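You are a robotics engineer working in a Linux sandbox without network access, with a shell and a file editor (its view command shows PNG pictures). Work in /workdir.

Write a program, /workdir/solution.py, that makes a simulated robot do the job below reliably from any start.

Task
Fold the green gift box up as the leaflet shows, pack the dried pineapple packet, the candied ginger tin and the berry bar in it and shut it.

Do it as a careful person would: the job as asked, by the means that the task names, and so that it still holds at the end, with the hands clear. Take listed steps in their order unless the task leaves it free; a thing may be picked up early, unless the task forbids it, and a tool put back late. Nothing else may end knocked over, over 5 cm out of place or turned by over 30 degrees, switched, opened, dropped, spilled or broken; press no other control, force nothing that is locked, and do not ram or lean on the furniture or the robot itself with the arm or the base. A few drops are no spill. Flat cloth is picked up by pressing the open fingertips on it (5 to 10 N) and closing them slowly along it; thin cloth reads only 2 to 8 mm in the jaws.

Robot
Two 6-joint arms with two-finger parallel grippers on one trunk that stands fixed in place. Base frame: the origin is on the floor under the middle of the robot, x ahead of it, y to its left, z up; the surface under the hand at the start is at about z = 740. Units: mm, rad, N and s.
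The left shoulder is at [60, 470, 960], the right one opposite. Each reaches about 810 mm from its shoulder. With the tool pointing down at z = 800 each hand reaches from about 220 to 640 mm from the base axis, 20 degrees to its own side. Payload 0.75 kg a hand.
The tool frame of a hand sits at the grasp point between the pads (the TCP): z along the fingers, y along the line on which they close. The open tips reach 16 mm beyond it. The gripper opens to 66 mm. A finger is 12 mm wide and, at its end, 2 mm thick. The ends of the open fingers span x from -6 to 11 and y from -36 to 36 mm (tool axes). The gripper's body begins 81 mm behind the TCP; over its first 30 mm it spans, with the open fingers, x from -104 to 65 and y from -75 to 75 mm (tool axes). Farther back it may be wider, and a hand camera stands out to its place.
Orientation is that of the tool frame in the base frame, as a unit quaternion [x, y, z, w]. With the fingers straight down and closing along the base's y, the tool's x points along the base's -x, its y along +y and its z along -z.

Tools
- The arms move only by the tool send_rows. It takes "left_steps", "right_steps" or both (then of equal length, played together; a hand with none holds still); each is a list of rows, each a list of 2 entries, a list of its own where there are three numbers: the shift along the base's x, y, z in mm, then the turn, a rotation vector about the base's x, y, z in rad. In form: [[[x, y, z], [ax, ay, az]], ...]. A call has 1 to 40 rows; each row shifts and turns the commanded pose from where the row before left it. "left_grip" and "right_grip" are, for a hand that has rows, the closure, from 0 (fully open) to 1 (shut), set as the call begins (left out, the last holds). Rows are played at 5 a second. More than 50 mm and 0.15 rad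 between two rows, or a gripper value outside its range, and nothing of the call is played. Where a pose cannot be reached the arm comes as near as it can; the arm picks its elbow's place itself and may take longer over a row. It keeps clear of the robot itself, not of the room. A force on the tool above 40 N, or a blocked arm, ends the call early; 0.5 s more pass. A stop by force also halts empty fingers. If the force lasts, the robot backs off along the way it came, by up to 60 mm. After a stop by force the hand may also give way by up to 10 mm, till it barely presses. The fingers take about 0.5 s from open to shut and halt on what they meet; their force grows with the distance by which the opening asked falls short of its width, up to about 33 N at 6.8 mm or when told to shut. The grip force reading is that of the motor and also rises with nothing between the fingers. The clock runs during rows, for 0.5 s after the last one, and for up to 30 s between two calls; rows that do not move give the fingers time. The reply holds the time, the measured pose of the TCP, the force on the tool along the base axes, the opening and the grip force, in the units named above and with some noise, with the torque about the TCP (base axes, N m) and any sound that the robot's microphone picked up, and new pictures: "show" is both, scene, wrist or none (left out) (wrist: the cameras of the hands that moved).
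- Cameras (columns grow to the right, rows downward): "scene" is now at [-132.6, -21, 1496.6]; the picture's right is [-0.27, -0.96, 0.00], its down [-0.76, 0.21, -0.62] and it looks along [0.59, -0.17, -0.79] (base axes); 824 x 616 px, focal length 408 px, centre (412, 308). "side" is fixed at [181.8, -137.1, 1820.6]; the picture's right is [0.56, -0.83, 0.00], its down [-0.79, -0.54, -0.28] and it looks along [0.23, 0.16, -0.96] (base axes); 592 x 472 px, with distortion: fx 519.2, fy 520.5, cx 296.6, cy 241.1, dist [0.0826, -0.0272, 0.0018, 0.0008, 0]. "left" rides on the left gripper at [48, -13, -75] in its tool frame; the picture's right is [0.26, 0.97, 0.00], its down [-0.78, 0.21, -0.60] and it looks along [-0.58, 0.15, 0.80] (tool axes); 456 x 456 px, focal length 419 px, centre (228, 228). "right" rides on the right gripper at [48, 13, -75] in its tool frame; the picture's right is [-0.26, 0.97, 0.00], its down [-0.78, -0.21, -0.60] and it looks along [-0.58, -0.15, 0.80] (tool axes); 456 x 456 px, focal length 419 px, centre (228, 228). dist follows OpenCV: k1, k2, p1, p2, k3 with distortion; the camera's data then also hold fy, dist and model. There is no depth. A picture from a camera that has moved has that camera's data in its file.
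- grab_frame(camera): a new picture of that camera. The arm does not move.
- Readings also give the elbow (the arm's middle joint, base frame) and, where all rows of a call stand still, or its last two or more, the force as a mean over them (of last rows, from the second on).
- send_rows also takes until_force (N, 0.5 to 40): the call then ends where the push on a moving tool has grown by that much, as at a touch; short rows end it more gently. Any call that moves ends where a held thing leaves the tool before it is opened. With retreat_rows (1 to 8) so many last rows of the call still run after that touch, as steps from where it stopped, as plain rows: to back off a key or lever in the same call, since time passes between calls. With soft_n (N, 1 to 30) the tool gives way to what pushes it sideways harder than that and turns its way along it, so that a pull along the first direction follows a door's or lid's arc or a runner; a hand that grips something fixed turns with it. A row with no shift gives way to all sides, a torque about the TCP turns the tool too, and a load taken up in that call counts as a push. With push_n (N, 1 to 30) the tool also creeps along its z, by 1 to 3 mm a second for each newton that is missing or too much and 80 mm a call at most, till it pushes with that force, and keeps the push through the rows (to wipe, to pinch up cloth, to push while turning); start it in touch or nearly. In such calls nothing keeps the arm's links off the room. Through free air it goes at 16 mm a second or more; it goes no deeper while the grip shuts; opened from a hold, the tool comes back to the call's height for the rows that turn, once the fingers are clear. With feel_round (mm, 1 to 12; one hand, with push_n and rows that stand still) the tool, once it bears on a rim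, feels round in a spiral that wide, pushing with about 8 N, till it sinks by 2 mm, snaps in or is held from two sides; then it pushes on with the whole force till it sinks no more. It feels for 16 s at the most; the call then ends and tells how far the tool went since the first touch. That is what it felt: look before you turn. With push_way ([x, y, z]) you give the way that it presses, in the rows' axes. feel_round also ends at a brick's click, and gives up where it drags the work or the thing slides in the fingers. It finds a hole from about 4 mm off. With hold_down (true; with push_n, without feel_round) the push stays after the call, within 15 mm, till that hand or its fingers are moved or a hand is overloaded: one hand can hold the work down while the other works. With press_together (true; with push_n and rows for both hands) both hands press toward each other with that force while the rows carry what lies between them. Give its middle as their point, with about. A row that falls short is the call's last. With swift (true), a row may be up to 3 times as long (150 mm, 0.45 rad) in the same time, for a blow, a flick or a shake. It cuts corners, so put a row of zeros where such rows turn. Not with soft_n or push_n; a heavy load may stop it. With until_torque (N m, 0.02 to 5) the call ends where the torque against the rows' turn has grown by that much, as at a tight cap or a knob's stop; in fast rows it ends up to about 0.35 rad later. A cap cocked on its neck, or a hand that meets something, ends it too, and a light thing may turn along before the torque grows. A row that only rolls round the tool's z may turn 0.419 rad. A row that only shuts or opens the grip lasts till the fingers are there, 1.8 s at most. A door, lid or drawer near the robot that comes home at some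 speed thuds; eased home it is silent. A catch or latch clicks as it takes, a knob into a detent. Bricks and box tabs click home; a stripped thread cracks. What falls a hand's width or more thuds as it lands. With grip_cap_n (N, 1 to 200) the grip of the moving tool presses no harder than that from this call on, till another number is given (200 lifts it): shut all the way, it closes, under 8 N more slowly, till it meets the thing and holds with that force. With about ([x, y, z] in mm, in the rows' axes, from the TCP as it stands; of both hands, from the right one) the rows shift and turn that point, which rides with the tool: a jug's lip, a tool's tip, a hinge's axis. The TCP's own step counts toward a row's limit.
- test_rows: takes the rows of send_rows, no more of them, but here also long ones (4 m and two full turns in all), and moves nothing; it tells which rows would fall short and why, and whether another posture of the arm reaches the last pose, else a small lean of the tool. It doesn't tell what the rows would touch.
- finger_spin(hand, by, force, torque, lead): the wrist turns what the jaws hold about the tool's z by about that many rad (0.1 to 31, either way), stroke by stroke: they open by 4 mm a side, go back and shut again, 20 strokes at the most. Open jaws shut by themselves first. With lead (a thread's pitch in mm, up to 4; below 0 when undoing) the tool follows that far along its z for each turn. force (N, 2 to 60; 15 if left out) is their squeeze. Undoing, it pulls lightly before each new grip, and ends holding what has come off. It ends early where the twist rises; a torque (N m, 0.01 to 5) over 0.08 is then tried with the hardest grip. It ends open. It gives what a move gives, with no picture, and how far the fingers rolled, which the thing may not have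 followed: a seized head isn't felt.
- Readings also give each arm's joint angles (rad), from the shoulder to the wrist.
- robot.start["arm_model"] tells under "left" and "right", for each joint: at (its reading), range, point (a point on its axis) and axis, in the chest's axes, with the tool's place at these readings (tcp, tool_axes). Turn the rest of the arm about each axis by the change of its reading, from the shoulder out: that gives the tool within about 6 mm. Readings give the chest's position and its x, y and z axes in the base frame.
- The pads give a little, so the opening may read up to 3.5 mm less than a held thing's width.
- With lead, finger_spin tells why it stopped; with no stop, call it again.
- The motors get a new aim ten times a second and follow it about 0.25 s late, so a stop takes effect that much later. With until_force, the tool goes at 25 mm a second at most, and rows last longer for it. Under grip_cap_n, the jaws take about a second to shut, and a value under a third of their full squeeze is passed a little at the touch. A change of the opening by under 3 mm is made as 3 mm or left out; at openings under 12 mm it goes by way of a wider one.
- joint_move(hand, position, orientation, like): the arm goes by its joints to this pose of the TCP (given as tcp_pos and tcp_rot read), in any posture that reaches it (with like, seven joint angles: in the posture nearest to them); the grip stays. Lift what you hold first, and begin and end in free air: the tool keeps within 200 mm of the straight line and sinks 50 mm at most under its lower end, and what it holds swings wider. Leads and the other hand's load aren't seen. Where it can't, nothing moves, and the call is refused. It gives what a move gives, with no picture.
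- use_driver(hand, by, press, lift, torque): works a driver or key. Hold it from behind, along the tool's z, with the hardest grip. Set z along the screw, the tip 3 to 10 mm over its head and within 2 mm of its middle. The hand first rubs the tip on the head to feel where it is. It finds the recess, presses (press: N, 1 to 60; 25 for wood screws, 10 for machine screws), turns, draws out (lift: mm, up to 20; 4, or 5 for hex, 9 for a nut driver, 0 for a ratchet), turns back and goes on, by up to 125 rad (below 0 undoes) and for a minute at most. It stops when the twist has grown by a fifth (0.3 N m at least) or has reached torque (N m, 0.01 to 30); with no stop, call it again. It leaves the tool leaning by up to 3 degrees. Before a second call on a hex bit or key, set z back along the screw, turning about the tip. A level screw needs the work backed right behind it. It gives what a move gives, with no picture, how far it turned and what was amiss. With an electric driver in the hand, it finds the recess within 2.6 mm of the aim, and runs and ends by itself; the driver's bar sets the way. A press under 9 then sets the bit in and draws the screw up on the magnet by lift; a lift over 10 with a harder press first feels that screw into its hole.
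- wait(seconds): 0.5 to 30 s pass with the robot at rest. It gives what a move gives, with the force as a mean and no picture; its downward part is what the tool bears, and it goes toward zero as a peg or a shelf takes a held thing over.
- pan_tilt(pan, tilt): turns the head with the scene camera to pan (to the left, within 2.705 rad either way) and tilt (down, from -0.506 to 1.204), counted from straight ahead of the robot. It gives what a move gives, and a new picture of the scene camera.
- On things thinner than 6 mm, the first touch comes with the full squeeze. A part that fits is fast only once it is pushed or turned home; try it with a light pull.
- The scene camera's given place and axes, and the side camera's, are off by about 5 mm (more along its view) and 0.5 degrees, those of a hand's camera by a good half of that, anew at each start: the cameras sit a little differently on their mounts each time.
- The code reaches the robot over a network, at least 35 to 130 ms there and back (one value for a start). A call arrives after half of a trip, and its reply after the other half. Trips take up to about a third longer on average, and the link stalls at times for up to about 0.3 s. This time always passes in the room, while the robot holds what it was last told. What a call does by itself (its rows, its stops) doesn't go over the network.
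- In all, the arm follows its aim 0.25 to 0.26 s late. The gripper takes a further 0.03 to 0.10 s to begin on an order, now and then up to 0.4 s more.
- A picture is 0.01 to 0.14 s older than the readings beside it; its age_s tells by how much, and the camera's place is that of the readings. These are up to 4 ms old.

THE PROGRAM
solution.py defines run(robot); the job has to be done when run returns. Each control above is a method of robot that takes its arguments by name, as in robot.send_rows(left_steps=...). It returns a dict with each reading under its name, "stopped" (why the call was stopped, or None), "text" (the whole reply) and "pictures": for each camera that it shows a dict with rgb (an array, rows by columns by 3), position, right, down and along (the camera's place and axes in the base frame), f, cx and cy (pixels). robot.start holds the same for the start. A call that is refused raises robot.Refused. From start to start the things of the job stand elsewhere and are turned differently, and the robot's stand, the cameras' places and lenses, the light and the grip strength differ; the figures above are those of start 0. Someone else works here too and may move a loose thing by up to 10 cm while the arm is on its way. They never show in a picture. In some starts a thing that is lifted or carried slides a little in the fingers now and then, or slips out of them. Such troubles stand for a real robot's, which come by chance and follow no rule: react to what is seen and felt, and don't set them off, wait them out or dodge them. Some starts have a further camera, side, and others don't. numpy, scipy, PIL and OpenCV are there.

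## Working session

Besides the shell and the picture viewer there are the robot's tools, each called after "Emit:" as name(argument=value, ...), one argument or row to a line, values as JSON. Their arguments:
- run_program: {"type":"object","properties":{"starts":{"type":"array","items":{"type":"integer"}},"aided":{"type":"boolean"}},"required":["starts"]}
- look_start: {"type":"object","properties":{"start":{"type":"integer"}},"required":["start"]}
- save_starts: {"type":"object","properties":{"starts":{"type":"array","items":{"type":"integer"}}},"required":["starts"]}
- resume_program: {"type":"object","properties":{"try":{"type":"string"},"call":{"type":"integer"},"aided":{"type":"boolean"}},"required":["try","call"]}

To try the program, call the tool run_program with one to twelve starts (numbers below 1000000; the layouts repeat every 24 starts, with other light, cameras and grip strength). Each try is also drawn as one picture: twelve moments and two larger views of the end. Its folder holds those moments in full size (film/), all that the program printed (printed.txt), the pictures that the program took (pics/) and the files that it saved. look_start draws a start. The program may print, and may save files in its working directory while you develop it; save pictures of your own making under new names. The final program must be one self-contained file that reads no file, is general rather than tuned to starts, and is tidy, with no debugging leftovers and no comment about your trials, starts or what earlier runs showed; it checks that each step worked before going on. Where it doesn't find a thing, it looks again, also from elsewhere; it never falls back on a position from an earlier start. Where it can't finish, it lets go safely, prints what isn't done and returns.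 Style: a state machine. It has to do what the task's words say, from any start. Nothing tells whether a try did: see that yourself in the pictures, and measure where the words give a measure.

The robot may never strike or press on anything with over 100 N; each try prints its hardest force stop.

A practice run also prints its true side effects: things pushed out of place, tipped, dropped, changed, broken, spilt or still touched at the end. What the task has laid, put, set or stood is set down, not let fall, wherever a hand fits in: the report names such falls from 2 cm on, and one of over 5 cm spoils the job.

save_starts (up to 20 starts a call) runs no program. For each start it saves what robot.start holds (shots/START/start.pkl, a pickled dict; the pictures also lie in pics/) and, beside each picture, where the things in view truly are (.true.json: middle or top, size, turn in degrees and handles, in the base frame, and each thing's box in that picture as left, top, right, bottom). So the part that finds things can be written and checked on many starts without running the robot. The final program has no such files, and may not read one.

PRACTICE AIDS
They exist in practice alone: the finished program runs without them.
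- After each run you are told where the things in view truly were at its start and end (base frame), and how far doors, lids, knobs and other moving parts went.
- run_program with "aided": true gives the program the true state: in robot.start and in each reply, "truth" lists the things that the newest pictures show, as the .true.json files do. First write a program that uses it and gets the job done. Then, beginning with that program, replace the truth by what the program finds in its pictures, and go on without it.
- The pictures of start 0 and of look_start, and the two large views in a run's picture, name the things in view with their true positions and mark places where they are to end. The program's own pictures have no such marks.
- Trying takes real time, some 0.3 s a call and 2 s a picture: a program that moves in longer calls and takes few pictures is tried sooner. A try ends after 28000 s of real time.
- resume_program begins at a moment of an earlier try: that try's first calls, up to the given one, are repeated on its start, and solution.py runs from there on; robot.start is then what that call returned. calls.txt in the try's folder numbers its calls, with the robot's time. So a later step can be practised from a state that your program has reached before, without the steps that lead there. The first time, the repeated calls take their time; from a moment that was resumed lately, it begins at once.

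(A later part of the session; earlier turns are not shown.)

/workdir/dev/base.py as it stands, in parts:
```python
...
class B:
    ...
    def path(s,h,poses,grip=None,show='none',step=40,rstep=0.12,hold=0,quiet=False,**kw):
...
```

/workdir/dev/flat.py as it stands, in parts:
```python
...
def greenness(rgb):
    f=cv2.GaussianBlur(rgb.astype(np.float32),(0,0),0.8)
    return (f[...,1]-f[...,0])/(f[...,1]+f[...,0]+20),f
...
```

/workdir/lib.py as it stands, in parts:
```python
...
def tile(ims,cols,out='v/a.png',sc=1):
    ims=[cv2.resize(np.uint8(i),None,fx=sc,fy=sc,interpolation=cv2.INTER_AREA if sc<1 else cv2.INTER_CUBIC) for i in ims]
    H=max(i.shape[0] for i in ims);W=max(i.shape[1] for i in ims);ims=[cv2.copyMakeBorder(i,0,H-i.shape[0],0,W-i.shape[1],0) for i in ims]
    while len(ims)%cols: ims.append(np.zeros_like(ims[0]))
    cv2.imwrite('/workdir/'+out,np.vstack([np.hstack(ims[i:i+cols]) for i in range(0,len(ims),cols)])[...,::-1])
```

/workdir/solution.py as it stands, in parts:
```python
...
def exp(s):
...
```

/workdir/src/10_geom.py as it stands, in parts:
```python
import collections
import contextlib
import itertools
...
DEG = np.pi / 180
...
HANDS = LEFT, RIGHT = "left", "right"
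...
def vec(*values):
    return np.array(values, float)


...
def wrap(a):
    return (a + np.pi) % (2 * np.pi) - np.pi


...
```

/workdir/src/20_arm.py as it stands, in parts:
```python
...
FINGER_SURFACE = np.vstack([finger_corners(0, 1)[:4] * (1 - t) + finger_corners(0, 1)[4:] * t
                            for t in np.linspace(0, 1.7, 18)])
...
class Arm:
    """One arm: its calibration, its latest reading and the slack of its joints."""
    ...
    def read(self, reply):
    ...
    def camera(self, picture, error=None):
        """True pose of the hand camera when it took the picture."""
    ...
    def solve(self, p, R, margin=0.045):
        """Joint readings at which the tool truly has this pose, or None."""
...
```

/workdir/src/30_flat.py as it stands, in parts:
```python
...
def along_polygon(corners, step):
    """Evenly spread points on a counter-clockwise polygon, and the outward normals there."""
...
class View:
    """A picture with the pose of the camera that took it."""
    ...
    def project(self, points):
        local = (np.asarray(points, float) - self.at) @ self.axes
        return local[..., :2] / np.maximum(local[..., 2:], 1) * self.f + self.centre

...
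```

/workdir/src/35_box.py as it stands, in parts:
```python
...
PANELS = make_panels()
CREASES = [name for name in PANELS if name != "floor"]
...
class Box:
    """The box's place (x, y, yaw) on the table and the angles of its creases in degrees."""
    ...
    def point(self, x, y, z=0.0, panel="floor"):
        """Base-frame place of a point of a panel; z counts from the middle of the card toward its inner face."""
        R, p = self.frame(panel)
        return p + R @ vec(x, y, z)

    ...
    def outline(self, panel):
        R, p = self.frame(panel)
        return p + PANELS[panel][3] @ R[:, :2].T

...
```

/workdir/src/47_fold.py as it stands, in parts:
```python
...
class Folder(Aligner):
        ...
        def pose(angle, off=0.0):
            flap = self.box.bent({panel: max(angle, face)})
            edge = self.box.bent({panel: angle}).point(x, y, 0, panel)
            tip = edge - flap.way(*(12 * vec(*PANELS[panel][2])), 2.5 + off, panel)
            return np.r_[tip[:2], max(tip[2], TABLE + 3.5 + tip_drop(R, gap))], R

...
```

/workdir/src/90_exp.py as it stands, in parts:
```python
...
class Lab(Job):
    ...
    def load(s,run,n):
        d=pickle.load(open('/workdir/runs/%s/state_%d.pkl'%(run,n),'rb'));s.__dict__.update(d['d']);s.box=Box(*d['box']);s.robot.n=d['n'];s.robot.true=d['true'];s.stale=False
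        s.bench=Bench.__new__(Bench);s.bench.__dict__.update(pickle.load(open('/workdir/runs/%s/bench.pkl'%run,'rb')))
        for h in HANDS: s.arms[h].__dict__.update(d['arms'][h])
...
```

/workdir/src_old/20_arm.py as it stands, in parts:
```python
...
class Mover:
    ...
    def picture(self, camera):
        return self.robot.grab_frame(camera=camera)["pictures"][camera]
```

```bash
cd /workdir && cat src/90_exp.py src/46_align.py src/48_pack.py; cat off.py lib.py mk.sh log.sh; ls runs | tail -30
```

```text
# ---- experiment helpers
import traceback, os
TRUE={'front wall':'front','back wall':'back','lid':'lid','tuck flap':'tuck'}
SHORT={'front':'F','back':'B','lid':'Lid','tuck':'Tk'}
for s_ in HANDS:
    for a_,b_,c_ in (('front ear','front ear','FE'),('back ear','back ear','BE'),('outer wall','outer','O'),('wall top','top','T'),('inner wall','inner','I'),('lid wing','wing','W')):
        TRUE[s_+' '+a_]=s_+' '+b_;SHORT[s_+' '+b_]=s_[0]+c_
def angle_text(A): return ' '.join('%s=%.0f'%(SHORT[n],A[n]) for n in CREASES if abs(A.get(n,0))>1.5)
def truth_text(r):
    T=r.get('truth',[])
    return ' '.join(['~%d,%d,%d/%d/%d'%(*t['centre'],t['yaw'],t['tilt']) for t in T if t['name']=='green gift box']+[angle_text({TRUE[t['name'][15:]]:t['now'] for t in T if t['name'].startswith('green gift box') and 'now' in t})])
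def good_name(n): return next((g for g,k in ((PACKET,'pineapple'),(TIN,'ginger'),(BAR,'berry')) if k in n),None)
class Spy:
    def __init__(s,robot): s.robot=robot; s.start=robot.start; s.Refused=robot.Refused; s.n=0; s.last=robot.start; s.keys=set(robot.start)|{'left_mean force','right_mean force'}; s.true={t['name']:t for t in robot.start.get('truth',[])}; s.job=None
    def __getattr__(s,name):
        f=getattr(s.robot,name)
        def call(**k):
            r=f(**k); s.last=r; s.n+=1
            for t in r.get('truth',[]): s.true[t['name']]=t
            for line in r['text'].split('\n'):
                if line.split(':')[0] not in s.keys and 'joints allow' not in line and 'stops so far' not in line and name!='grab_frame': trace('   TEXT',s.n,line[:160])
            if name=='send_rows' and s.job is not None:
                j=s.job
                for h in HANDS:
                    if h+'_steps' in k:
                        a=j.arms[h];a.read(r);B=(lambda p:np.round(j.box.local(p)+(0,0,CARD/2),1)) if j.box is not None else np.round
                        print(s.n,[f.name for f in traceback.extract_stack()[:-1] if f.name not in('send','play','stroke','go','call','wrapped','run','exp','<module>')][-3:],h[0],B(a.tip(a.goal)),'is',B(a.tip()),'gap',a.gap,'F',np.round(rz(-j.box.place[2])@a.force) if j.box is not None else '',truth_text(r),file=j.detail,flush=True)
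            return r
        return call
STEPS='scoop_wing raise_wing crease_front raise_back raise_front shift_by_front fold_ear crease_side fold_side press_side shift_by_wall pack reseat raise_lid fold_wing fold_tuck shut_lid drag_blank make_room draw_nearer free_hands calibrate_arm'.split()
def logged(n):
    def wrapped(s,*a,**k):
        trace('STEP',n,*[x for x in a if isinstance(x,str)],'call',s.robot.n);s.step=n+' '+' '.join(x for x in a if isinstance(x,str));s.stale=True
        try: return getattr(super(Lab,s),n)(*a,**k)
        except Failed as e:
            trace('FAILED',e,[f.name for f in traceback.extract_tb(e.__traceback__)][1:]);s.fails+=1
            if s.fails>s.max_fails: raise KeyboardInterrupt
            raise
    return wrapped
class Lab(Job):
    max_fails=3;until=None;use_truth=True
    def __init__(s,robot):
        _OUT[0]=open('out.txt','w');s.detail=open('detail.txt','w'); super().__init__(Spy(robot)); s.robot.job=s; s.shots=[]; s.gauge=None; s.step='';s.stale=True;s.fails=0;s.k=0
    def play(s,goals,gaps=None,*a,**k):
        if s.box is not None:
            for h,g in goals.items():
                o=s.arms[OTHER[h]];A=s.arms[h];gap=(gaps or {}).get(h,A.gap);os_=o.surface();th=s.things()
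                w={'hands':min(min(A.clearance(q,gap,os_)) for q in g[::2]),'fixed':min(A.headroom(q) for q in g),'things':min(A.clearance(q,gap,th)[0] for q in g[::2])}
                w={n:round(x) for n,x in w.items() if x<5}
                if w: trace('   NEAR',s.robot.n+1,h,w)
        super().play(goals,gaps,*a,**k)
    def true_place(s):
        t=s.robot.true['green gift box'];return vec(t['centre'][0],t['centre'][1],t['yaw']*DEG)
    def true_box(s):
        return Box(s.true_place()+s.gauge,{TRUE[n[15:]]:t['now'] for n,t in s.robot.true.items() if n.startswith('green gift box') and 'now' in t})
    def true_goods(s):
        return {good_name(n):np.r_[np.array(t['centre'][:2])+s.gauge[:2],t['centre'][2],t.get('yaw',0),t.get('tilt',0)] for n,t in s.robot.true.items() if good_name(n) and 'centre' in t}
    def see_blank(s):
        v=super().see_blank()
        if 'green gift box' in s.robot.true:
            s.gauge=s.box.place-s.true_place();s.gauge[2]=wrap(s.gauge[2]);trace('blank',s.box.place[:2],round(s.box.place[2]/DEG,1),'gauge',s.gauge[:2],round(s.gauge[2]/DEG,1))
        return v
    def align(s):
        if s.box is not None and s.gauge is not None: s.keep()
        return super().align()
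    def see_good(s,name):
        p=super().see_good(name);trace('  good',name,p[:2],round(p[2]/DEG),'true',s.true_goods().get(name) if s.gauge is not None else '');return p
    def record(s,kind,pics):
        s.shots.append(dict(kind=kind,step=s.step,n=s.robot.n,pics=pics,true=dict(s.robot.true),gauge=s.gauge,guess=(s.box.place,s.box.angles),arms={h:dict(a.__dict__) for h,a in s.arms.items()},goods=dict(s.goods),packed=dict(s.packed)))
    def look(s):
        if not s.stale: return s.box.angles
        for h in HANDS: s.travel(h,s.parked(h));
        for h in HANDS: s.travel(h,s.parked(h),OPEN,rest=3)
        pics={c:s.robot.grab_frame(camera=c)['pictures'][c] for c in ('scene',LEFT,RIGHT)}
        s.record('look',pics);s.box=s.true_box();s.stale=False
        trace('LOOK',s.box.place[:2],round(s.box.place[2]/DEG),angle_text(s.box.angles),*['%s:%s'%(g[:3],np.round(np.r_[to_local(p[:2],s.box.place),p[2:]])) for g,p in s.true_goods().items() if g in s.packed])
        s.keep()
        if s.until and s.until(s): raise KeyboardInterrupt
        return s.box.angles
    def confirm_box(s):
        s.record('confirm',{'scene':s.robot.grab_frame(camera='scene')['pictures']['scene']})
        d=s.true_place()+s.gauge-s.box.place
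        if np.linalg.norm(d[:2])>10 or abs(wrap(d[2]))>6*DEG: raise Failed('the box has moved %s'%d)
    def keep(s):
        d={k:v for k,v in s.__dict__.items() if k in('goods','packed','gauge','locked','clicks','unsure')}
        pickle.dump(dict(d=d,arms={h:dict(a.__dict__) for h,a in s.arms.items()},box=(s.box.place,s.box.angles),n=s.robot.n,true=s.robot.true),open('state_%d.pkl'%s.robot.n,'wb'))
        if not os.path.exists('bench.pkl'): pickle.dump(s.bench.__dict__,open('bench.pkl','wb'));trace('holder',s.bench.holder,'true',[t['centre'] for n,t in s.robot.true.items() if 'basil' in n])
    def load(s,run,n):
        d=pickle.load(open('/workdir/runs/%s/state_%d.pkl'%(run,n),'rb'));s.__dict__.update(d['d']);s.box=Box(*d['box']);s.robot.n=d['n'];s.robot.true=d['true'];s.stale=False
        s.bench=Bench.__new__(Bench);s.bench.__dict__.update(pickle.load(open('/workdir/runs/%s/bench.pkl'%run,'rb')))
        for h in HANDS: s.arms[h].__dict__.update(d['arms'][h])
    def run_from(s,state):
        s.survey=state;s.run()
    def snap(s,tag,cams=('scene',)):
        for c in cams:
            p=s.robot.grab_frame(camera=c)['pictures'][c];im=p['rgb'][...,::-1]
            if c in('scene','side'):
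                u,v=np.int32(View(p).project(s.box.point(0,30,30)));im=cv2.copyMakeBorder(im,200,200,200,200,0)[v+200-114:v+200+114,u+200-114:u+200+114];im=cv2.resize(im,None,fx=2,fy=2,interpolation=cv2.INTER_CUBIC)
            cv2.imwrite('s%02d_%s.png'%(s.k,tag),cv2.convertScaleAbs(im,alpha=1.35));s.k+=1
for n_ in STEPS: setattr(Lab,n_,logged(n_))
def run(robot):
    if 'left' not in robot.start.get('pictures',{}) or 'right' not in robot.start['pictures']:
        st=pickle.load(open('/workdir/shots/12/start.pkl','rb'));robot.start.update({k:v for k,v in st.items() if k not in robot.start or k=='pictures'})
    s=Lab(robot);t0=time.time()
    try: exp(s)
    except (Exception,KeyboardInterrupt):
        e=sys.exc_info();trace('ABORT',repr(e[1])[:200],[(f.name,f.lineno) for f in traceback.extract_tb(e[2])][1:] if e[0] is not KeyboardInterrupt else '')
    trace('END calls',s.robot.n,'real',round(time.time()-t0),'cpu',round(time.process_time()))
    pickle.dump(s.shots,open('shots.pkl','wb'))


# ---------------------------------------------------------------- bringing the blank to the work place

MIDDLE = vec(0, 50)  # of the flat blank, in the box's frame
BLANK_POINTS = Box((0, 0, 0)).surface()[:, :2]
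FACING = -90 * DEG   # the yaw at which the box's front faces the robot


def with_middle(x, y, yaw):
    """The place at which the blank has its middle at (x, y)."""
    return np.r_[vec(x, y) - rz(yaw)[:2, :2] @ MIDDLE, yaw]


def between(a, b):
    """Places from one to another, each given as the blank's middle and its yaw."""
    count = 2 + int(max(np.linalg.norm((b - a)[:2]) / 9, abs(b - a)[2] / 0.06))
    return [with_middle(*(a + (b - a) * t)) for t in np.linspace(0, 1, count)]


class Aligner(Packer):
    """Clears the work place and drags the flat blank there."""

    def stage(self, name):
        """Where the box is to stand for a stage of the work, so that both arms reach it."""
        shift = np.mean([arm.error[6:8] for arm in self.arms.values()], axis=0)
        if name == "flat":
            return np.r_[max(390 + shift[0], self.bench.near_edge + 92), -85 + shift[1], FACING]
        if name == "walls":
            for y in range(-20, -46, -5):
                place = np.r_[shift + (378, y), FACING]
                if self.bench.room(to_table(rectangle(378, -46, 46), place)).min() > 25:
                    break
            return place
        return np.r_[shift + (388, 4), -150 * DEG] if name == "fill" else np.r_[shift + (368, 38), FACING]

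    def route(self):
        """Legs, each a list of places, on which the blank meets the fewest things on its way to the work place."""
        goal = self.stage("flat")
        start = np.r_[to_table(MIDDLE, self.box.place), self.box.place[2]]
        end = np.r_[to_table(MIDDLE, goal), start[2] + wrap(goal[2] - start[2])]
        best, needed, crowded = (np.inf, None), self.keep_clear([goal, self.box.place]), bool(self.in_the_way([goal]))
        for x, y in [start[:2], end[:2]] + list(itertools.product(range(385, 480, 15), range(-200, -70, 20))):
            first, second = vec(x, y, start[2]), vec(x, y, end[2])
            for keys in ([start, first, end], [start, first, second, end]) if y > -215 else []:
                legs = [between(a, b) for a, b in zip(keys, keys[1:]) if abs((b - a) / (6, 6, 2 * DEG)).max() > 1]
                legs = legs or [between(start, end)]
                rims = np.array([to_table(RIM[::24], place) for leg in legs for place in leg])
                room = np.minimum(self.bench.room(rims), rims[..., 0] - 170).min(1)
                cost = 1.5 * np.maximum(20 - room, 0).sum() + 40 * len(legs) + 2 * len(rims)
                for name, place in self.goods.items():
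                    cost += 12 * np.clip(22 - outside(SHAPE[name], to_local(rims, place)).min(), 0, 22)
                if crowded:  # spare the table on the left, where goods will be put aside
                    passed = np.unique(rims[rims[..., 1] > -20] // 12, axis=0) * 12 + 6
                    cost += 3 * (needed.query(passed)[0] > 8).sum()
                if cost < best[0]:
                    best = cost, legs
        return best[1]

    def keep_clear(self, places):
        """The table's points that the blank passes over, and those that the half-folded box will need."""
        upright = Box(self.stage("walls"), {"front": 90, "back": 85, "lid": -85})
        low = upright.surface()
        low = [low[low[:, 2] < TABLE + 30, :2], to_table(0.87 * PANEL_POINTS["floor"], self.stage("fill"))]
        return cKDTree(np.vstack(low + [to_table(BLANK_POINTS, place) for place in places[::2] + places[-1:]]))

    def in_the_way(self, places):
        clear = self.keep_clear(places)
        return [name for name, place in self.goods.items() if clear.query(good_surface(name, place)[:, :2])[0].min() < 7]

    def make_room(self, names, places):
        """Put one of the goods that lie in the way aside."""
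        clear = self.keep_clear(places)
        for name in sorted(names, key=lambda name: not self.free_grasps(name, self.goods[name])):
            grasps = self.free_grasps(name, self.see_good(name))
            if not grasps:
                return self.draw_nearer(name)
            found = self.find_parking(name, grasps, clear)
            if found:
                trace("park", name, self.goods[name], found[1])
                self.pick(name, found[0])
                return self.set_down(name, *found)
        raise Failed("there is no room to put the goods aside")

    def drag_blank(self, leg):
        """Drag the blank along as much of a leg as the hands can follow; only both hands can turn it."""
        turning = abs(leg[-1][2] - leg[0][2]) > 1.5 * DEG
        core = BLANK_POINTS[(RIM_TREE.query(BLANK_POINTS)[0] > 16) & (self.box.surface()[:, 2] < TABLE + 4)]
        for count in sorted({min(len(leg), n) for n in (20 if turning else 30, 13, 8, 4)}, reverse=True):
            places, poses, hands = leg[:count], {}, np.zeros((0, 3))
            tracks = np.array([to_table(core, place) for place in places])
            points = np.vstack([self.things()] + [self.box.moved(place).raised() for place in places[::3]])
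            offset = to_local(tracks[count // 2], np.r_[to_table(MIDDLE, places[count // 2]), 0])
            for name in HANDS if turning else [RIGHT]:
                paths = []
                for wish in ((-20, 135), (-50, 100)) if name == LEFT else ((0, -110 * turning), (-50, -70)):
                    distance = np.linalg.norm(offset - wish, axis=1) + 1000 * (tracks[..., 0].min(0) < self.bench.near_edge + 15)
                    paths.append([np.r_[point, TABLE + CARD] for point in tracks[:, np.argmin(distance)]])
                poses[name] = self.pressing_poses(name, paths, points, hands)
                if poses[name] is None:
                    break
                hands = self.swept(name, poses[name], 0)
            else:
                self.drag(poses, 10)
                self.box = self.box.moved(places[-1])
                return self.park(*poses)
        raise Failed("the hands cannot drag the flat box")


# ---------------------------------------------------------------- packing

PLAY = 6  # by which the jaws open in the box


class Filler(Folder):
    """Puts the goods into the open tray."""

    def slot(self, name):
        """Where one of the goods is to lie in the box: the packet near the middle, the others to either side of it.

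        That leaves room for the fingers and for the lid's flaps."""
        across = to_table(SHAPE[PACKET], self.packed.get(PACKET, vec(4, 2, 0)))[:, 0]
        return vec({PACKET: 4, TIN: np.clip(across.max() + 26, 44, 52), BAR: np.clip(across.min() - 28, -45, -38)}[name], 2)

    def way_into_box(self, grasp, place):
        tip, R = on_good(grasp, self.in_box(place), TABLE + CARD)
        return [(tip + UP * height, R) for height in (68, 54, 40, 28, 18, 10, 5, 0)]

    def find_slot(self, name, grasps):
        """The first of the grasps with which one of the goods can be set down in its slot, and its place there."""
        arm, points = self.arms[LEFT], np.vstack([self.box.raised(), self.things(name)])
        for grasp, closing in itertools.product(grasps, (90, 270) if name == TIN else (0, 180)):
            place = np.r_[self.slot(name), closing * DEG - np.arctan2(grasp.axes[1, 1], grasp.axes[0, 1])]
            goals = self.joints(LEFT, self.way_into_box(grasp, place))
            if goals is not None and abs(goals[0][5]) < 2.8:
                body, fingers = arm.clearance(goals[-1], SIZE[name][0] + PLAY, points)
                if min(body, arm.headroom(goals[-1])) > 6 and fingers > -4:
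                    return grasp, place
        return None

    def pack(self, name):
        found = self.find_slot(name, self.free_grasps(name, self.see_good(name)))
        if found is None:
            self.draw_nearer(name)
        else:
            self.put_in(name, *found)

    def put_in(self, name, grasp, place):
        self.pick(name, grasp)
        self.reach(LEFT, *self.way_into_box(grasp, place)[0])
        self.check_held(name)
        self.confirm_box()
        down = self.way_into_box(self.grasp_seen(name, grasp), place)
        self.stroke(LEFT, unloaded(down[:1]))
        self.settle(LEFT)
        self.stroke(LEFT, unloaded(down[1:4]))
        self.settle(LEFT)
        self.stroke(LEFT, unloaded(down[4:]) + [(*down[-1], -1.5 * UP)])
        self.let_go(self.in_box(place), self.arms[LEFT].gap + PLAY)
        self.slide(LEFT, down[-1][0] + 60 * UP, step=12)

    def reseat(self, name):
        """Take one of the goods up again in the box and set it down in its slot, if the jaws get at it."""
        place = self.in_box(self.packed[name])
        found = self.find_slot(name, self.free_grasps(name, place, -1))
        self.reseated[name] += 1
        if found is not None:
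            self.goods[name] = place
            del self.packed[name]
            self.put_in(name, *found)

    def see_packed(self):
        """Look into the box from above and note which of the goods lie in it, and where."""
        names = set(self.packed) | {name for name in self.unsure
                                    if np.linalg.norm((self.goods.get(name, self.box.place) - self.box.place)[:2]) < 140}
        if not names & self.unsure:
            return
        self.park(RIGHT)
        view = self.view_from_above(LEFT, self.box.place)
        self.park(LEFT)
        found = {name: find_good(view, name, self.box.place, 75, TABLE + CARD) for name in names}
        self.unsure, self.packed = self.unsure | names, {}
        for name, (score, place) in sorted(found.items(), key=lambda item: -item[1][0]):
            local = np.r_[to_local(place[:2], self.box.place), place[2] - self.box.place[2]]
            trace("  packed", name, score, local[:2], round(local[2] / DEG))
            free = all(outside(SHAPE[other], to_local(local[:2], own)) > 0 for other, own in self.packed.items())
            if score > GOOD_SCORE - 0.12 and free and (abs(to_table(SHAPE[name], local)) < (84, 55)).all():
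                self.packed[name] = local
                self.goods.pop(name, None)
                self.unsure.remove(name)

    def misplaced(self):
        """One of the packed goods that lies where the lid's flaps have to go, on another, or in the slot of another."""
        for name in (name for name in (BAR, TIN, PACKET) if name in self.packed and self.reseated[name] < 2):
            rim = to_table(along_polygon(SHAPE[name], 6)[0], self.packed[name])
            room = [75.5 - abs(rim[:, 0]).max(), rim[:, 1].min() + 47]
            for other in set(SIZE) - {name}:
                needed = -4 if other in self.packed else 8 if other == BAR else 2
                place = self.packed.get(other, np.r_[self.slot(other), 0])
                room.append(outside(SHAPE[other], to_local(rim, place)).min() - needed)
            if min(room) < 0:
                return name
        return None
# offline Lab from a saved state
import sys,os,pickle,time
_a=sys.argv;sys.argv=['x'];exec(open('/workdir/dry.py').read().split('find_good=lambda')[0]);sys.argv=_a
def offline(run,n):
    s=Dry(Fake());_OUT[0]=None;s.load(run,n);return s
def benchmap(s,extra=None):
    b=s.bench;im=np.full((400,760,3),255,np.uint8)
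    P=lambda p:np.int32(np.column_stack([(560-p[:,1])*.62,(780-p[:,0])*.62]))
    for (u,v),z in zip(P(b.points),b.points[:,2]): cv2.circle(im,(u,v),2,[int(max(0,220-(z-740)*1.5))]*3,-1)
    for n in PANELS: cv2.polylines(im,[P(s.box.outline(n))],True,(0,150,0))
    for n,c in ((PACKET,(220,180,0)),(TIN,(255,100,0)),(BAR,(200,0,100))):
        if n in s.goods: cv2.fillPoly(im,[P(to_table(SHAPE[n],s.goods[n]))],c)
    if extra is not None:
        for u,v in P(extra): cv2.circle(im,(u,v),1,(0,0,255),-1)
    cv2.line(im,P(vec(b.near_edge,500)[None])[0],P(vec(b.near_edge,-500)[None])[0],(0,0,0));return im
import json
def load_pic(path):
    d=json.load(open(path[:-4]+'.json'));d['rgb']=cv2.imread(path)[...,::-1].copy();return d
def survey_views(run):
    n=min(int(f.split('_')[-1][:-4]) for f in glob.glob('/workdir/runs/%s/state_*'%run));s=offline(run,n);V=[]
    for f in sorted(glob.glob('/workdir/runs/%s/pics/*.png'%run)):
        k,c=os.path.basename(f)[:-4].split('_')
        if 0<int(k)<=n and c!='side':
            p=load_pic(f);V.append(View(p,None if c=='scene' else s.arms[c].camera(p)))
    return s,V
import glob,pickle,sys
exec(''.join(open(f).read() for f in sorted(glob.glob('/workdir/src/[0-5]*.py'))))
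def arms_of(d):
    st=pickle.load(open('/workdir/shots/12/start.pkl','rb'));A={h:Arm(h,st) for h in HANDS}
    for h in HANDS: A[h].__dict__.update(d['arms'][h])
    return A
def views_of(d):
    A=arms_of(d);return [View(x['pic'],A[x['cam']].camera(x['pic']) if x['cam'] in HANDS else None) for x in d['shots']]
def tile(ims,cols,out='v/a.png',sc=1):
    ims=[cv2.resize(np.uint8(i),None,fx=sc,fy=sc,interpolation=cv2.INTER_AREA if sc<1 else cv2.INTER_CUBIC) for i in ims]
    H=max(i.shape[0] for i in ims);W=max(i.shape[1] for i in ims);ims=[cv2.copyMakeBorder(i,0,H-i.shape[0],0,W-i.shape[1],0) for i in ims]
    while len(ims)%cols: ims.append(np.zeros_like(ims[0]))
    cv2.imwrite('/workdir/'+out,np.vstack([np.hstack(ims[i:i+cols]) for i in range(0,len(ims),cols)])[...,::-1])
#!/bin/bash
cd /workdir; cat src/[0-5]*.py src/90_exp.py - > solution.py; python3 -m py_compile solution.py
#!/bin/bash
# log.sh run [pattern]   (run may end with $ for an exact name)
cd /workdir; P="${1%\$}"; [ "$P" = "$1" ] && L=$(ls -d runs/${P}*) || L=runs/$P
for D in $L; do echo "== $D"; grep -vE "${2:-^$}" $D/out.txt | sed -E 's/np.float64\(([-0-9]+\.[0-9]{0,2})[0-9e-]*\)/\1/g' | cut -c1-${W:-200}; done
070_start12
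071_start0
071_start1
071_start19
071_start22
071_start4
071_start7
073_start0
073_start12
073_start22
073_start7
074_start12
075_start12
076_start12
076_start2
076_start22
076_start9
077_start2
078_start16
078_start22
078_start5
078_start9
079_start0
079_start18
079_start3
079_start9
080_start0
081_start0
082_start0
083_start0
```

```bash
cd /workdir && cat > ds.py <<'E'
exec(open('/workdir/lib.py').read())
TRUE={'front wall':'front','back wall':'back','lid':'lid','tuck flap':'tuck'}
SHORT={'front':'F','back':'B','lid':'Lid','tuck':'Tk'}
for s_ in HANDS:
    for a_,b_,c_ in (('front ear','front ear','FE'),('back ear','back ear','BE'),('outer wall','outer','O'),('wall top','top','T'),('inner wall','inner','I'),('lid wing','wing','W')):
        TRUE[s_+' '+a_]=s_+' '+b_;SHORT[s_+' '+b_]=s_[0]+c_
def angle_text(A,m=1.5): return ' '.join('%s=%.0f'%(SHORT[n],A[n]) for n in CREASES if abs(A.get(n,0))>m)
_ST=pickle.load(open('/workdir/shots/12/start.pkl','rb'))
def arms_of(d):
    A={h:Arm(h,_ST) for h in HANDS}
    for h in HANDS: A[h].__dict__.update(d['arms'][h])
    return A
def true_box(d):
    t=d['true']['green gift box'];p=vec(t['centre'][0],t['centre'][1],t['yaw']*DEG)
    return Box(p+d['gauge'],{TRUE[n[15:]]:t['now'] for n,t in d['true'].items() if n.startswith('green gift box') and 'now' in t})
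def shot_views(d):
    A=arms_of(d);return [View(p,A[c].camera(p) if c in HANDS else None) for c,p in d['pics'].items()]
def shots(run,kind='look'):
    return [d for d in pickle.load(open('/workdir/runs/%s/shots.pkl'%run,'rb')) if d['kind']==kind]
def draw(view,boxes,sc=2,size=228,centre=None,gain=1.3):
    u,v=view.project(boxes[0].point(0,50,20) if centre is None else centre)
    M=np.array([[sc,0,size*sc/2-u*sc],[0,sc,size*sc/2-v*sc]])
    im=cv2.convertScaleAbs(cv2.warpAffine(view.picture['rgb'],M,(int(size*sc),int(size*sc)),flags=cv2.INTER_CUBIC),alpha=gain)
    for b,c in zip(boxes[1:],((255,0,0),(255,255,0),(0,200,255))):
        for n in PANELS: cv2.polylines(im,[np.int32((view.project(b.outline(n))*sc+M[:,2])*16)],True,c,1,cv2.LINE_AA,4)
    return im
E
python3 - <<'E'
exec(open('/workdir/ds.py').read())
import os
for r in sorted(glob.glob('runs/0[678]*')):
    if os.path.exists(r+'/shots.pkl'):
        try: S=pickle.load(open(r+'/shots.pkl','rb'))
        except Exception as e: print(r,'bad');continue
        if S and 'kind' in S[0]: print(r,sum(d['kind']=='look' for d in S),sum(d['kind']=='confirm' for d in S))
for i,d in enumerate(shots('078_start5')):
    b=true_box(d);g=Box(*d['guess']);print(i,d['step'],'|',angle_text(b.angles),'| miss',(b.place-g.place)[:2].round(),round(wrap((b.place-g.place)[2])/DEG),angle_text({n:b.angles[n]-g.angles[n] for n in CREASES},4))
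E
```

```text
Traceback (most recent call last):
  File "<stdin>", line 7, in <module>
KeyError: 0
```

```bash
cd /workdir && python3 - <<'E'
exec(open('/workdir/ds.py').read())
import os
for r in sorted(glob.glob('runs/0[678]*')):
    if os.path.exists(r+'/shots.pkl'):
        try: S=pickle.load(open(r+'/shots.pkl','rb'))
        except Exception as e: print(r,'bad');continue
        if isinstance(S,list) and S and 'kind' in S[0]: print(r,sum(d['kind']=='look' for d in S),sum(d['kind']=='confirm' for d in S),end=' ; ')
print()
for i,d in enumerate(shots('078_start5')):
    b=true_box(d);g=Box(*d['guess']);print(i,d['step'],'|',angle_text(b.angles),'| miss',(b.place-g.place)[:2].round(),round(wrap((b.place-g.place)[2])/DEG),angle_text({n:b.angles[n]-g.angles[n] for n in CREASES},4))
E
```

```text
runs/073_start0 6 16 ; runs/073_start12 11 18 ; runs/073_start7 9 16 ; runs/074_start12 0 1 ; runs/075_start12 0 1 ; runs/076_start12 31 43 ; runs/076_start2 18 33 ; runs/076_start9 18 43 ; runs/077_start2 2 3 ; runs/078_start16 0 19 ; runs/078_start22 20 27 ; runs/078_start5 27 40 ; runs/078_start9 20 32 ; runs/079_start0 29 43 ; runs/079_start18 24 32 ; runs/079_start3 30 41 ; runs/079_start9 31 37 ; runs/080_start0 0 1 ; runs/081_start0 0 1 ; runs/082_start0 0 1 ; runs/083_start0 6 6 ; 
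0 calibrate_arm right |  | miss [0. 0.] 0 
1 scoop_wing  | rW=8 | miss [1. 0.] 1 rW=-22
2 scoop_wing  | rW=49 | miss [0. 0.] 1 rW=19
3 crease_front  | F=30 rW=49 | miss [-4.  4.] -1 
4 raise_back  | F=30 B=78 Lid=-78 rW=57 | miss [-5.  1.] -2 B=5
5 raise_front  | F=87 B=77 Lid=-78 lFE=-5 rFE=-5 rW=57 | miss [4. 1.] 3 lFE=-7 rFE=-6
6 shift_by_front  | F=87 B=76 Lid=-78 lFE=-5 rFE=-5 rW=57 | miss [-2.  1.] 1 
7 fold_ear right back | F=87 B=78 Lid=-80 lFE=-5 rFE=-5 rBE=89 rW=57 | miss [1. 0.] 0 
8 fold_ear right front | F=87 B=78 Lid=-80 lFE=-5 rFE=89 rBE=89 rW=57 | miss [-1.  0.] 0 
9 fold_ear left back | F=87 B=78 Lid=-80 lFE=-5 lBE=89 rFE=89 rBE=89 rW=57 | miss [-2.  0.] 1 
10 fold_ear left front | F=87 B=78 Lid=-80 lFE=89 lBE=89 rFE=89 rBE=89 rW=57 | miss [ 2. -1.] -1 
11 crease_side right | F=87 B=77 Lid=-80 lFE=89 lBE=89 rFE=88 rBE=89 rW=57 rO=24 | miss [1. 1.] 0 F=-6
12 fold_side right | F=88 B=91 Lid=-80 lFE=89 lBE=87 rFE=89 rBE=89 rW=56 rO=89 rT=87 rI=92 | miss [ 4. -5.] 4 
13 crease_side left | F=92 B=91 Lid=-80 lFE=88 lBE=88 lO=24 rFE=90 rBE=89 rW=56 rO=90 rT=87 rI=92 | miss [-3.  0.] 0 
14 fold_side left | F=91 B=89 Lid=-80 lFE=89 lBE=89 lO=89 lT=90 lI=89 rFE=89 rBE=89 rW=56 rO=90 rT=86 rI=93 | miss [3. 2.] 1 
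15 shift_by_wall fill | F=90 B=89 Lid=-81 lFE=89 lBE=89 lO=89 lT=90 lI=89 rFE=89 rBE=89 rW=56 rO=90 rT=85 rI=94 | miss [-1.  1.] 0 
16 pack pineapple packet | F=90 B=89 Lid=-81 lFE=89 lBE=89 lO=89 lT=90 lI=89 rFE=89 rBE=89 rW=56 rO=90 rT=85 rI=94 | miss [0. 1.] 0 
17 pack ginger tin | F=90 B=89 Lid=-81 lFE=89 lBE=89 lO=89 lT=90 lI=89 rFE=89 rBE=89 rW=56 rO=90 rT=85 rI=94 | miss [0. 0.] 0 
18 draw_nearer berry bar | F=90 B=89 Lid=-81 lFE=89 lBE=89 lO=89 lT=90 lI=89 rFE=89 rBE=89 rW=56 rO=90 rT=85 rI=94 | miss [0. 0.] 0 
19 pack berry bar | F=90 B=89 Lid=-81 lFE=89 lBE=89 lO=89 lT=90 lI=89 rFE=89 rBE=89 rW=56 rO=90 rT=85 rI=94 | miss [4. 3.] -1 
20 shift_by_wall lid | F=90 B=89 Lid=-81 lFE=89 lBE=89 lO=89 lT=90 lI=89 rFE=89 rBE=89 rW=56 rO=90 rT=84 rI=95 | miss [-2. -0.] 0 
21 raise_lid  | F=90 B=91 Lid=-10 lFE=89 lBE=89 lO=90 lT=90 lI=89 rFE=89 rBE=89 rW=56 rO=90 rT=84 rI=95 | miss [ 1. -1.] 0 
22 fold_wing right | F=90 B=91 Lid=-10 Tk=-11 lFE=89 lBE=89 lO=90 lT=90 lI=89 rFE=89 rBE=89 rW=86 rO=90 rT=84 rI=95 | miss [ 1. -3.] -1 Tk=-12
23 fold_wing left | F=90 B=91 Lid=-10 Tk=-12 lFE=89 lBE=89 lW=86 lO=90 lT=90 lI=89 rFE=89 rBE=89 rW=86 rO=90 rT=84 rI=95 | miss [-1.  0.] 1 
24 fold_tuck  | F=90 B=90 Lid=-14 Tk=70 lFE=89 lBE=89 lW=86 lO=90 lT=90 lI=89 rFE=89 rBE=89 rW=86 rO=90 rT=84 rI=95 | miss [-1.  1.] 1 
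25 shut_lid  | F=91 B=91 Lid=33 Tk=58 lFE=89 lBE=89 lW=86 lO=90 lT=90 lI=89 rFE=89 rBE=90 rW=86 rO=90 rT=96 rI=83 | miss [0. 0.] 0 Lid=-57 Tk=-30 rT=12 rI=-12
26 shut_lid  | F=89 B=91 Lid=92 Tk=88 lFE=89 lBE=89 lW=89 lO=90 lT=90 lI=89 rFE=89 rBE=89 rW=89 rO=90 rT=96 rI=83 | miss [-1. -1.] 0 
```

```bash
cd /workdir && python3 - <<'E'
exec(open('/workdir/ds.py').read())
S=shots('078_start5');ims=[]
for i in (2,5,11,24):
    d=S[i];b=true_box(d)
    for v in shot_views(d):
        ims.append(draw(v,[b],2,230) if v.f==shot_views(d)[0].f else draw(v,[b],460/330,330))
tile(ims,3)
E
```

```text
(no output)
```

View /workdir/v/a.png

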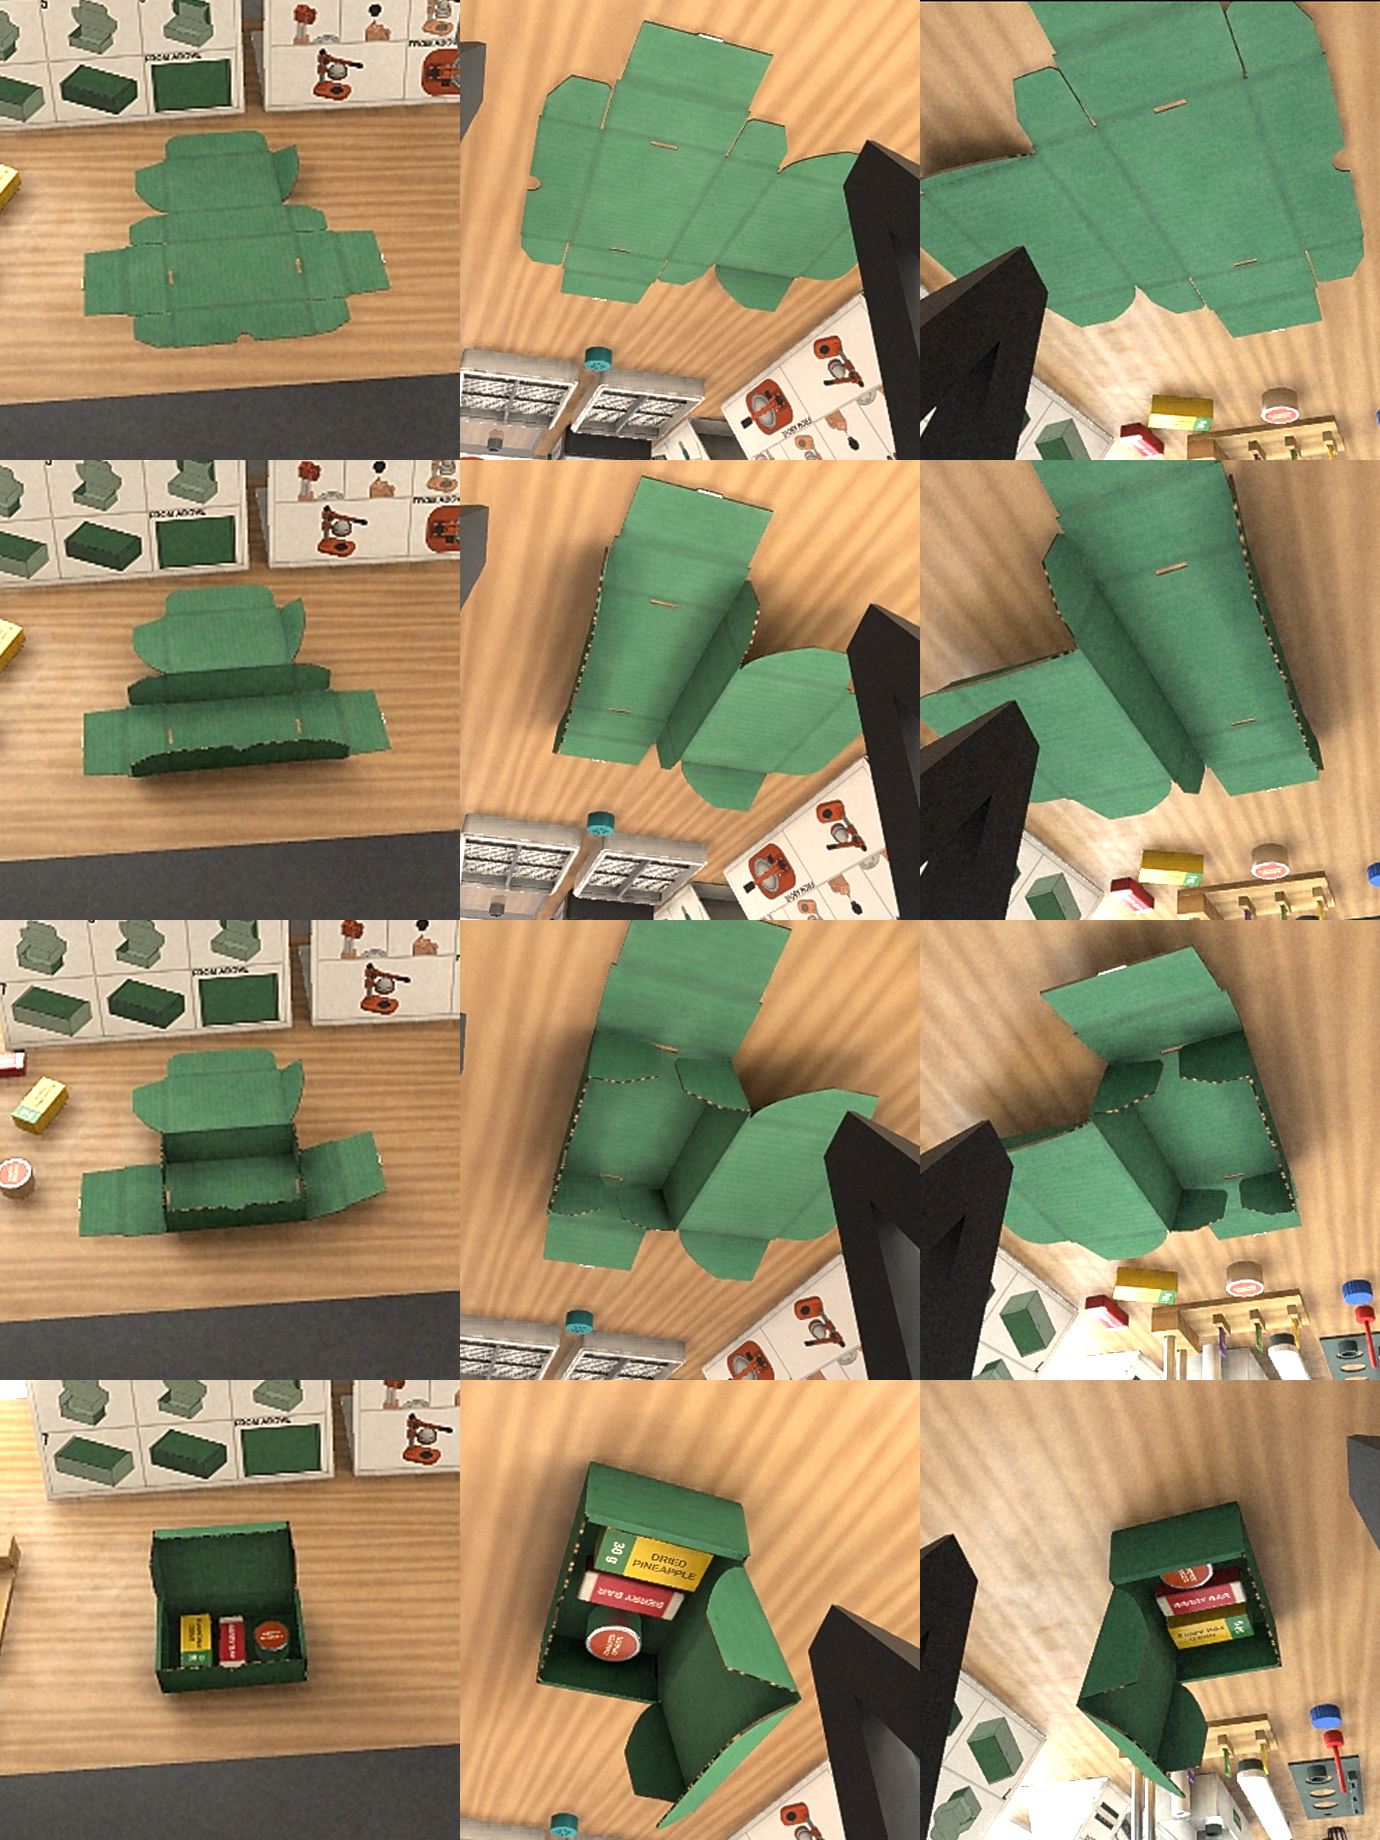

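```bash
cd /workdir && cat > src/37_fit.py <<'E'


# ---------------------------------------------------------------- finding the half-folded box in pictures

BORDER_STEP = 5.0
TURNS = 12  # directions in which edges are looked for


def panel_borders():
    """Points on the panels' borders: their panel, their place in the flat blank, their way, whether on its crease."""
    rows = []
    for index, (name, (parent, crease, outward, outline)) in enumerate(PANELS.items()):
        children = [np.float32(panel[3]) for panel in PANELS.values() if panel[0] == name]
        for point, normal in zip(*along_polygon(outline, BORDER_STEP)):
            if all(cv2.pointPolygonTest(child, tuple(point), True) < -1 for child in children):
                rows.append((index, np.r_[point, 0], vec(-normal[1], normal[0], 0), abs((point - crease) @ outward) < 0.5))
    return [np.array(column) for column in zip(*rows)]


def panel_map():
    """Which panel lies at each millimetre of the flat blank, counted from (-256, -256)."""
    image = np.full((512, 512), -1, np.int16)
    for index, panel in enumerate(PANELS.values()):
        cv2.fillPoly(image, [np.int32(np.round(panel[3])) + 256], index)
    return image


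BORDER_PANEL, BORDER_AT, BORDER_WAY, BORDER_CREASED = panel_borders()
PANEL_MAP = panel_map()


class Shape:
    """A box's panels and their borders in space."""

    def __init__(self, box):
        self.box = box
        self.turns, self.shifts = (np.array(column) for column in zip(*map(box.frame, PANELS)))
        self.points = np.einsum("nij,nj->ni", self.turns[BORDER_PANEL], BORDER_AT) + self.shifts[BORDER_PANEL]

    @functools.cached_property
    def details(self):
        """The borders' ways, the borders in each panel's frame, which of them are edges, and the panels' outlines."""
        folded = abs(np.array([self.box.angles[name] for name in PANELS])) > 20
        return (np.einsum("nij,nj->ni", self.turns[BORDER_PANEL], BORDER_WAY),
                np.float32((self.points - self.shifts[:, None]) @ self.turns).transpose(2, 0, 1).copy(),
                folded[BORDER_PANEL] | ~BORDER_CREASED, [self.box.outline(name) for name in PANELS])

    def in_sight(self, eye):
        """Which of the edges no panel hides from the eye."""
        _, (x, y, z), edges, _ = self.details
        ex, ey, ez = np.float32(np.einsum("pi,pij->jp", eye - self.shifts, self.turns))[..., None]
        panel, point = np.nonzero((z * np.sign(ez) < -1.0) & edges)
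        t = ez[panel, 0] / (ez[panel, 0] - z[panel, point])
        u, v = (np.int32(e[panel, 0] * (1 - t) + own[panel, point] * t + 256.5).clip(0, 511) for e, own in ((ex, x), (ey, y)))
        seen = edges.copy()
        seen[point[PANEL_MAP[v, u] == panel]] = False
        return seen


class Sight:
    """What one view tells about the card: where it is green, and where it has edges in each direction."""

    def __init__(self, view, hidden=()):
        self.view = view
        self.clear = np.ones(view.greenness.shape, np.uint8)
        for points in hidden:
            cv2.fillConvexPoly(self.clear, cv2.convexHull(np.int32(view.project(points))), 0)
        self.clear = cv2.erode(self.clear, np.ones((11, 11)), borderValue=0)
        red, green, blue = view.image.transpose(2, 0, 1)
        green_over_blue = (green - blue) / (green + blue + 20)
        self.card = np.clip(np.minimum(view.greenness - 0.02, green_over_blue) / 0.06, -1, 1) * self.clear
        near = cv2.dilate(np.uint8(self.card > 0.5), np.ones((7, 7))) * self.clear
        level = cv2.GaussianBlur(green, (0, 0), 3) + 12
        x, y = np.meshgrid(np.arange(-7, 8), np.arange(-7, 8))
        maps = []
        for turn in np.arange(TURNS) * np.pi / TURNS:
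            across, along = x * np.cos(turn) + y * np.sin(turn), y * np.cos(turn) - x * np.sin(turn)
            bell = np.exp(-0.5 * (across ** 2 + (along / 2.8) ** 2))
            kernels = across * bell, (across ** 2 - (across ** 2 * bell).sum() / bell.sum()) * bell
            maps.append(near * np.sqrt(sum(cv2.filter2D(channel, -1, kernel / abs(kernel).sum()) ** 2
                                           for kernel in kernels for channel in (green, 1.5 * (green - red)))) / level)
        self.edges = np.float32(maps)
        self.edges = np.maximum(self.edges - np.roll(self.edges, TURNS // 2, 0), 0)
        self.near_edges = np.array([cv2.GaussianBlur(cv2.dilate(np.minimum(own / EDGE_FULL, 1), np.ones((3, 3))), (0, 0), 1) for own in self.edges])

    def borders(self, shape):
        """The shape's edges that this view shows: their indices, pixels, normals, direction numbers and lengths."""
        index = np.nonzero(shape.in_sight(self.view.at))[0]
        pixels = self.view.project(shape.points[index])
        u, v = np.int32(pixels + 0.5).clip(0, np.array(self.clear.shape[::-1]) - 1).T
        index, pixels = index[self.clear[v, u] > 0], pixels[self.clear[v, u] > 0]
        ways = self.view.project(shape.points[index] + shape.details[0][index]) - pixels
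        lengths = np.hypot(*ways.T) + 1e-6
        normals = ways[:, ::-1] * (1, -1) / lengths[:, None]
        turns = np.int32(np.round(np.arctan2(normals[:, 1], normals[:, 0]) * TURNS / np.pi)) % TURNS
        return index, pixels, normals, turns, lengths * BORDER_STEP

    def silhouette(self, shape):
        mask = np.zeros(self.clear.shape, np.uint8)
        for outline in shape.details[3]:
            cv2.fillConvexPoly(mask, np.int32(self.view.project(outline) * 8 + 0.5), 1, shift=3)
        return mask

    def score(self, shape):
        """How well the shape explains this view."""
        mask = self.silhouette(shape)
        _, pixels, _, turns, lengths = self.borders(shape)
        u, v = np.int32(pixels + 0.5).T
        return (AREA_WEIGHT * cv2.mean(self.card, mask)[0] * cv2.countNonZero(mask)
                + lengths @ (self.near_edges[turns, v, u] - EDGE_BASE))

    def matches(self, shape, reach):
        """For the shape's edges in view: indices, normals, the pixels of the picture's edges near them, and weights."""
        index, pixels, normals, turns, lengths = self.borders(shape)
        shifts = np.linspace(-2, 2, 41) * reach
        at = np.float32(pixels[:, None] + normals[:, None] * shifts[:, None])
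        height, width = self.clear.shape
        strength = cv2.remap(self.edges.reshape(-1, width), at[..., 0], np.float32(at[..., 1] + height * turns[:, None]), cv2.INTER_LINEAR)
        peaks = (strength >= np.roll(strength, 1, 1)) & (strength >= np.roll(strength, -1, 1))
        peaks[:, [0, -1]] = False
        worth = peaks * strength / (strength + EDGE_FULL) * np.exp(-0.5 * (shifts / reach) ** 2)
        best = worth.argmax(1)
        return index, normals, at[np.arange(len(at)), best], np.sqrt(lengths / 5) * worth.max(1)


EDGE_FULL, EDGE_BASE, AREA_WEIGHT = 0.06, 0.35, 0.1


def box_values(box):
    return np.r_[box.place[:2], box.place[2] / DEG, [box.angles[name] for name in CREASES]]


def box_of(values, pivot):
    return Box(values[:3] * (1, 1, DEG), dict(zip(CREASES, values[3:])), pivot)


def refine(sights, box, reaches):
    """Shift, turn and bend the box until its edges lie on those of the pictures."""
    first = values = box_values(box)
    size = np.r_[30, 30, 15, [6] * len(CREASES)]
    for reach in reaches:
        shape = Shape(box_of(values, box.pivot))
        nudged = np.array([Shape(box_of(values + step, box.pivot)).points for step in 0.1 * np.eye(len(values))])
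        slopes, misses, weights = [], [], []
        for sight in sights:
            index, normals, found, weight = sight.matches(shape, reach)
            pixels = sight.view.project(shape.points[index])
            slopes.append(((sight.view.project(nudged[:, index]) - pixels) * normals).sum(2).T / 0.1)
            misses.append(((found - pixels) * normals).sum(1))
            weights.append(weight)
        slopes, misses, weights = np.vstack(slopes), np.concatenate(misses), np.concatenate(weights)
        step = np.zeros(len(values))
        for _ in range(4):
            weight = weights ** 2 / (1 + ((misses - slopes @ step) / (0.5 * reach)) ** 2) / reach
            step = np.linalg.solve(slopes.T * weight @ slopes + np.diag(size ** -2.0),
                                   slopes.T * weight @ misses + (first - values) / size ** 2)
        values = values + step
    return box_of(values, box.pivot)
E
sed -i 's/^import contextlib$/import contextlib\nimport functools/' src/10_geom.py
cat >> ds.py <<'E'
def fingers_of(arm):
    p,R=arm.pose();return [((FINGER_SURFACE[:56]+(0,arm.gap/2,0))*(1,s,1))@R.T+p for s in (1,-1)]
def sights_of(d):
    A=arms_of(d);return [Sight(View(p,A[c].camera(p)),fingers_of(A[c])) if c in HANDS else Sight(View(p)) for c,p in d['pics'].items()]
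def diff(b,t,m=2.5): return '%5.1f %5.1f %4.1f '%(*(b.place-t.place)[:2],wrap((b.place-t.place)[2])/DEG)+angle_text({n:b.angles[n]-t.angles[n] for n in CREASES},m)
E
python3 - <<'E'
exec(open('/workdir/ds.py').read())
import time
print(len(BORDER_AT))
S=shots('078_start5');ims=[]
for i in (5,11,24):
    d=S[i];t=true_box(d);t0=time.time();G=sights_of(d);t1=time.time()
    for k in range(20): sh=Shape(Box(t.place,t.angles));sc=[g.score(sh) for g in G]
    t2=time.time();b=refine(G,Box(*d['guess']),(6,5,4,3,2,2,1.5,1.5));t3=time.time()
    print(i,'%.2f %.4f %.2f'%(t1-t0,(t2-t1)/20,t3-t2),np.round(sc),diff(b,t))
    for g in G[:2] if i!=11 else G[1:]:
        e=np.dstack([np.minimum(g.edges.max(0)/EDGE_FULL/2,1)*255]*3);e[...,1]=np.maximum(e[...,1],(g.card+1)*40)
        u,v=np.int32(g.view.project(t.point(0,50,20)))
        if e.shape[1]>500: e=cv2.resize(e[v-114:v+114,u-114:u+114],None,fx=2,fy=2)
        ims.append(e)
tile(ims,3)
E
```

```text
653
5 1.44 0.0026 0.08 [1379. 3540. 4753.]  -0.2   0.9 -1.1 F=-6 Tk=3 lFE=4 rFE=5 rW=-6 rO=3 rI=-3
11 1.51 0.0025 0.09 [1341. 4480. 3838.]  -0.1   1.2  0.0 lFE=-4
24 1.46 0.0034 0.10 [ 762. 2651. 1869.]   1.1   0.8 -0.2 lT=-6
```

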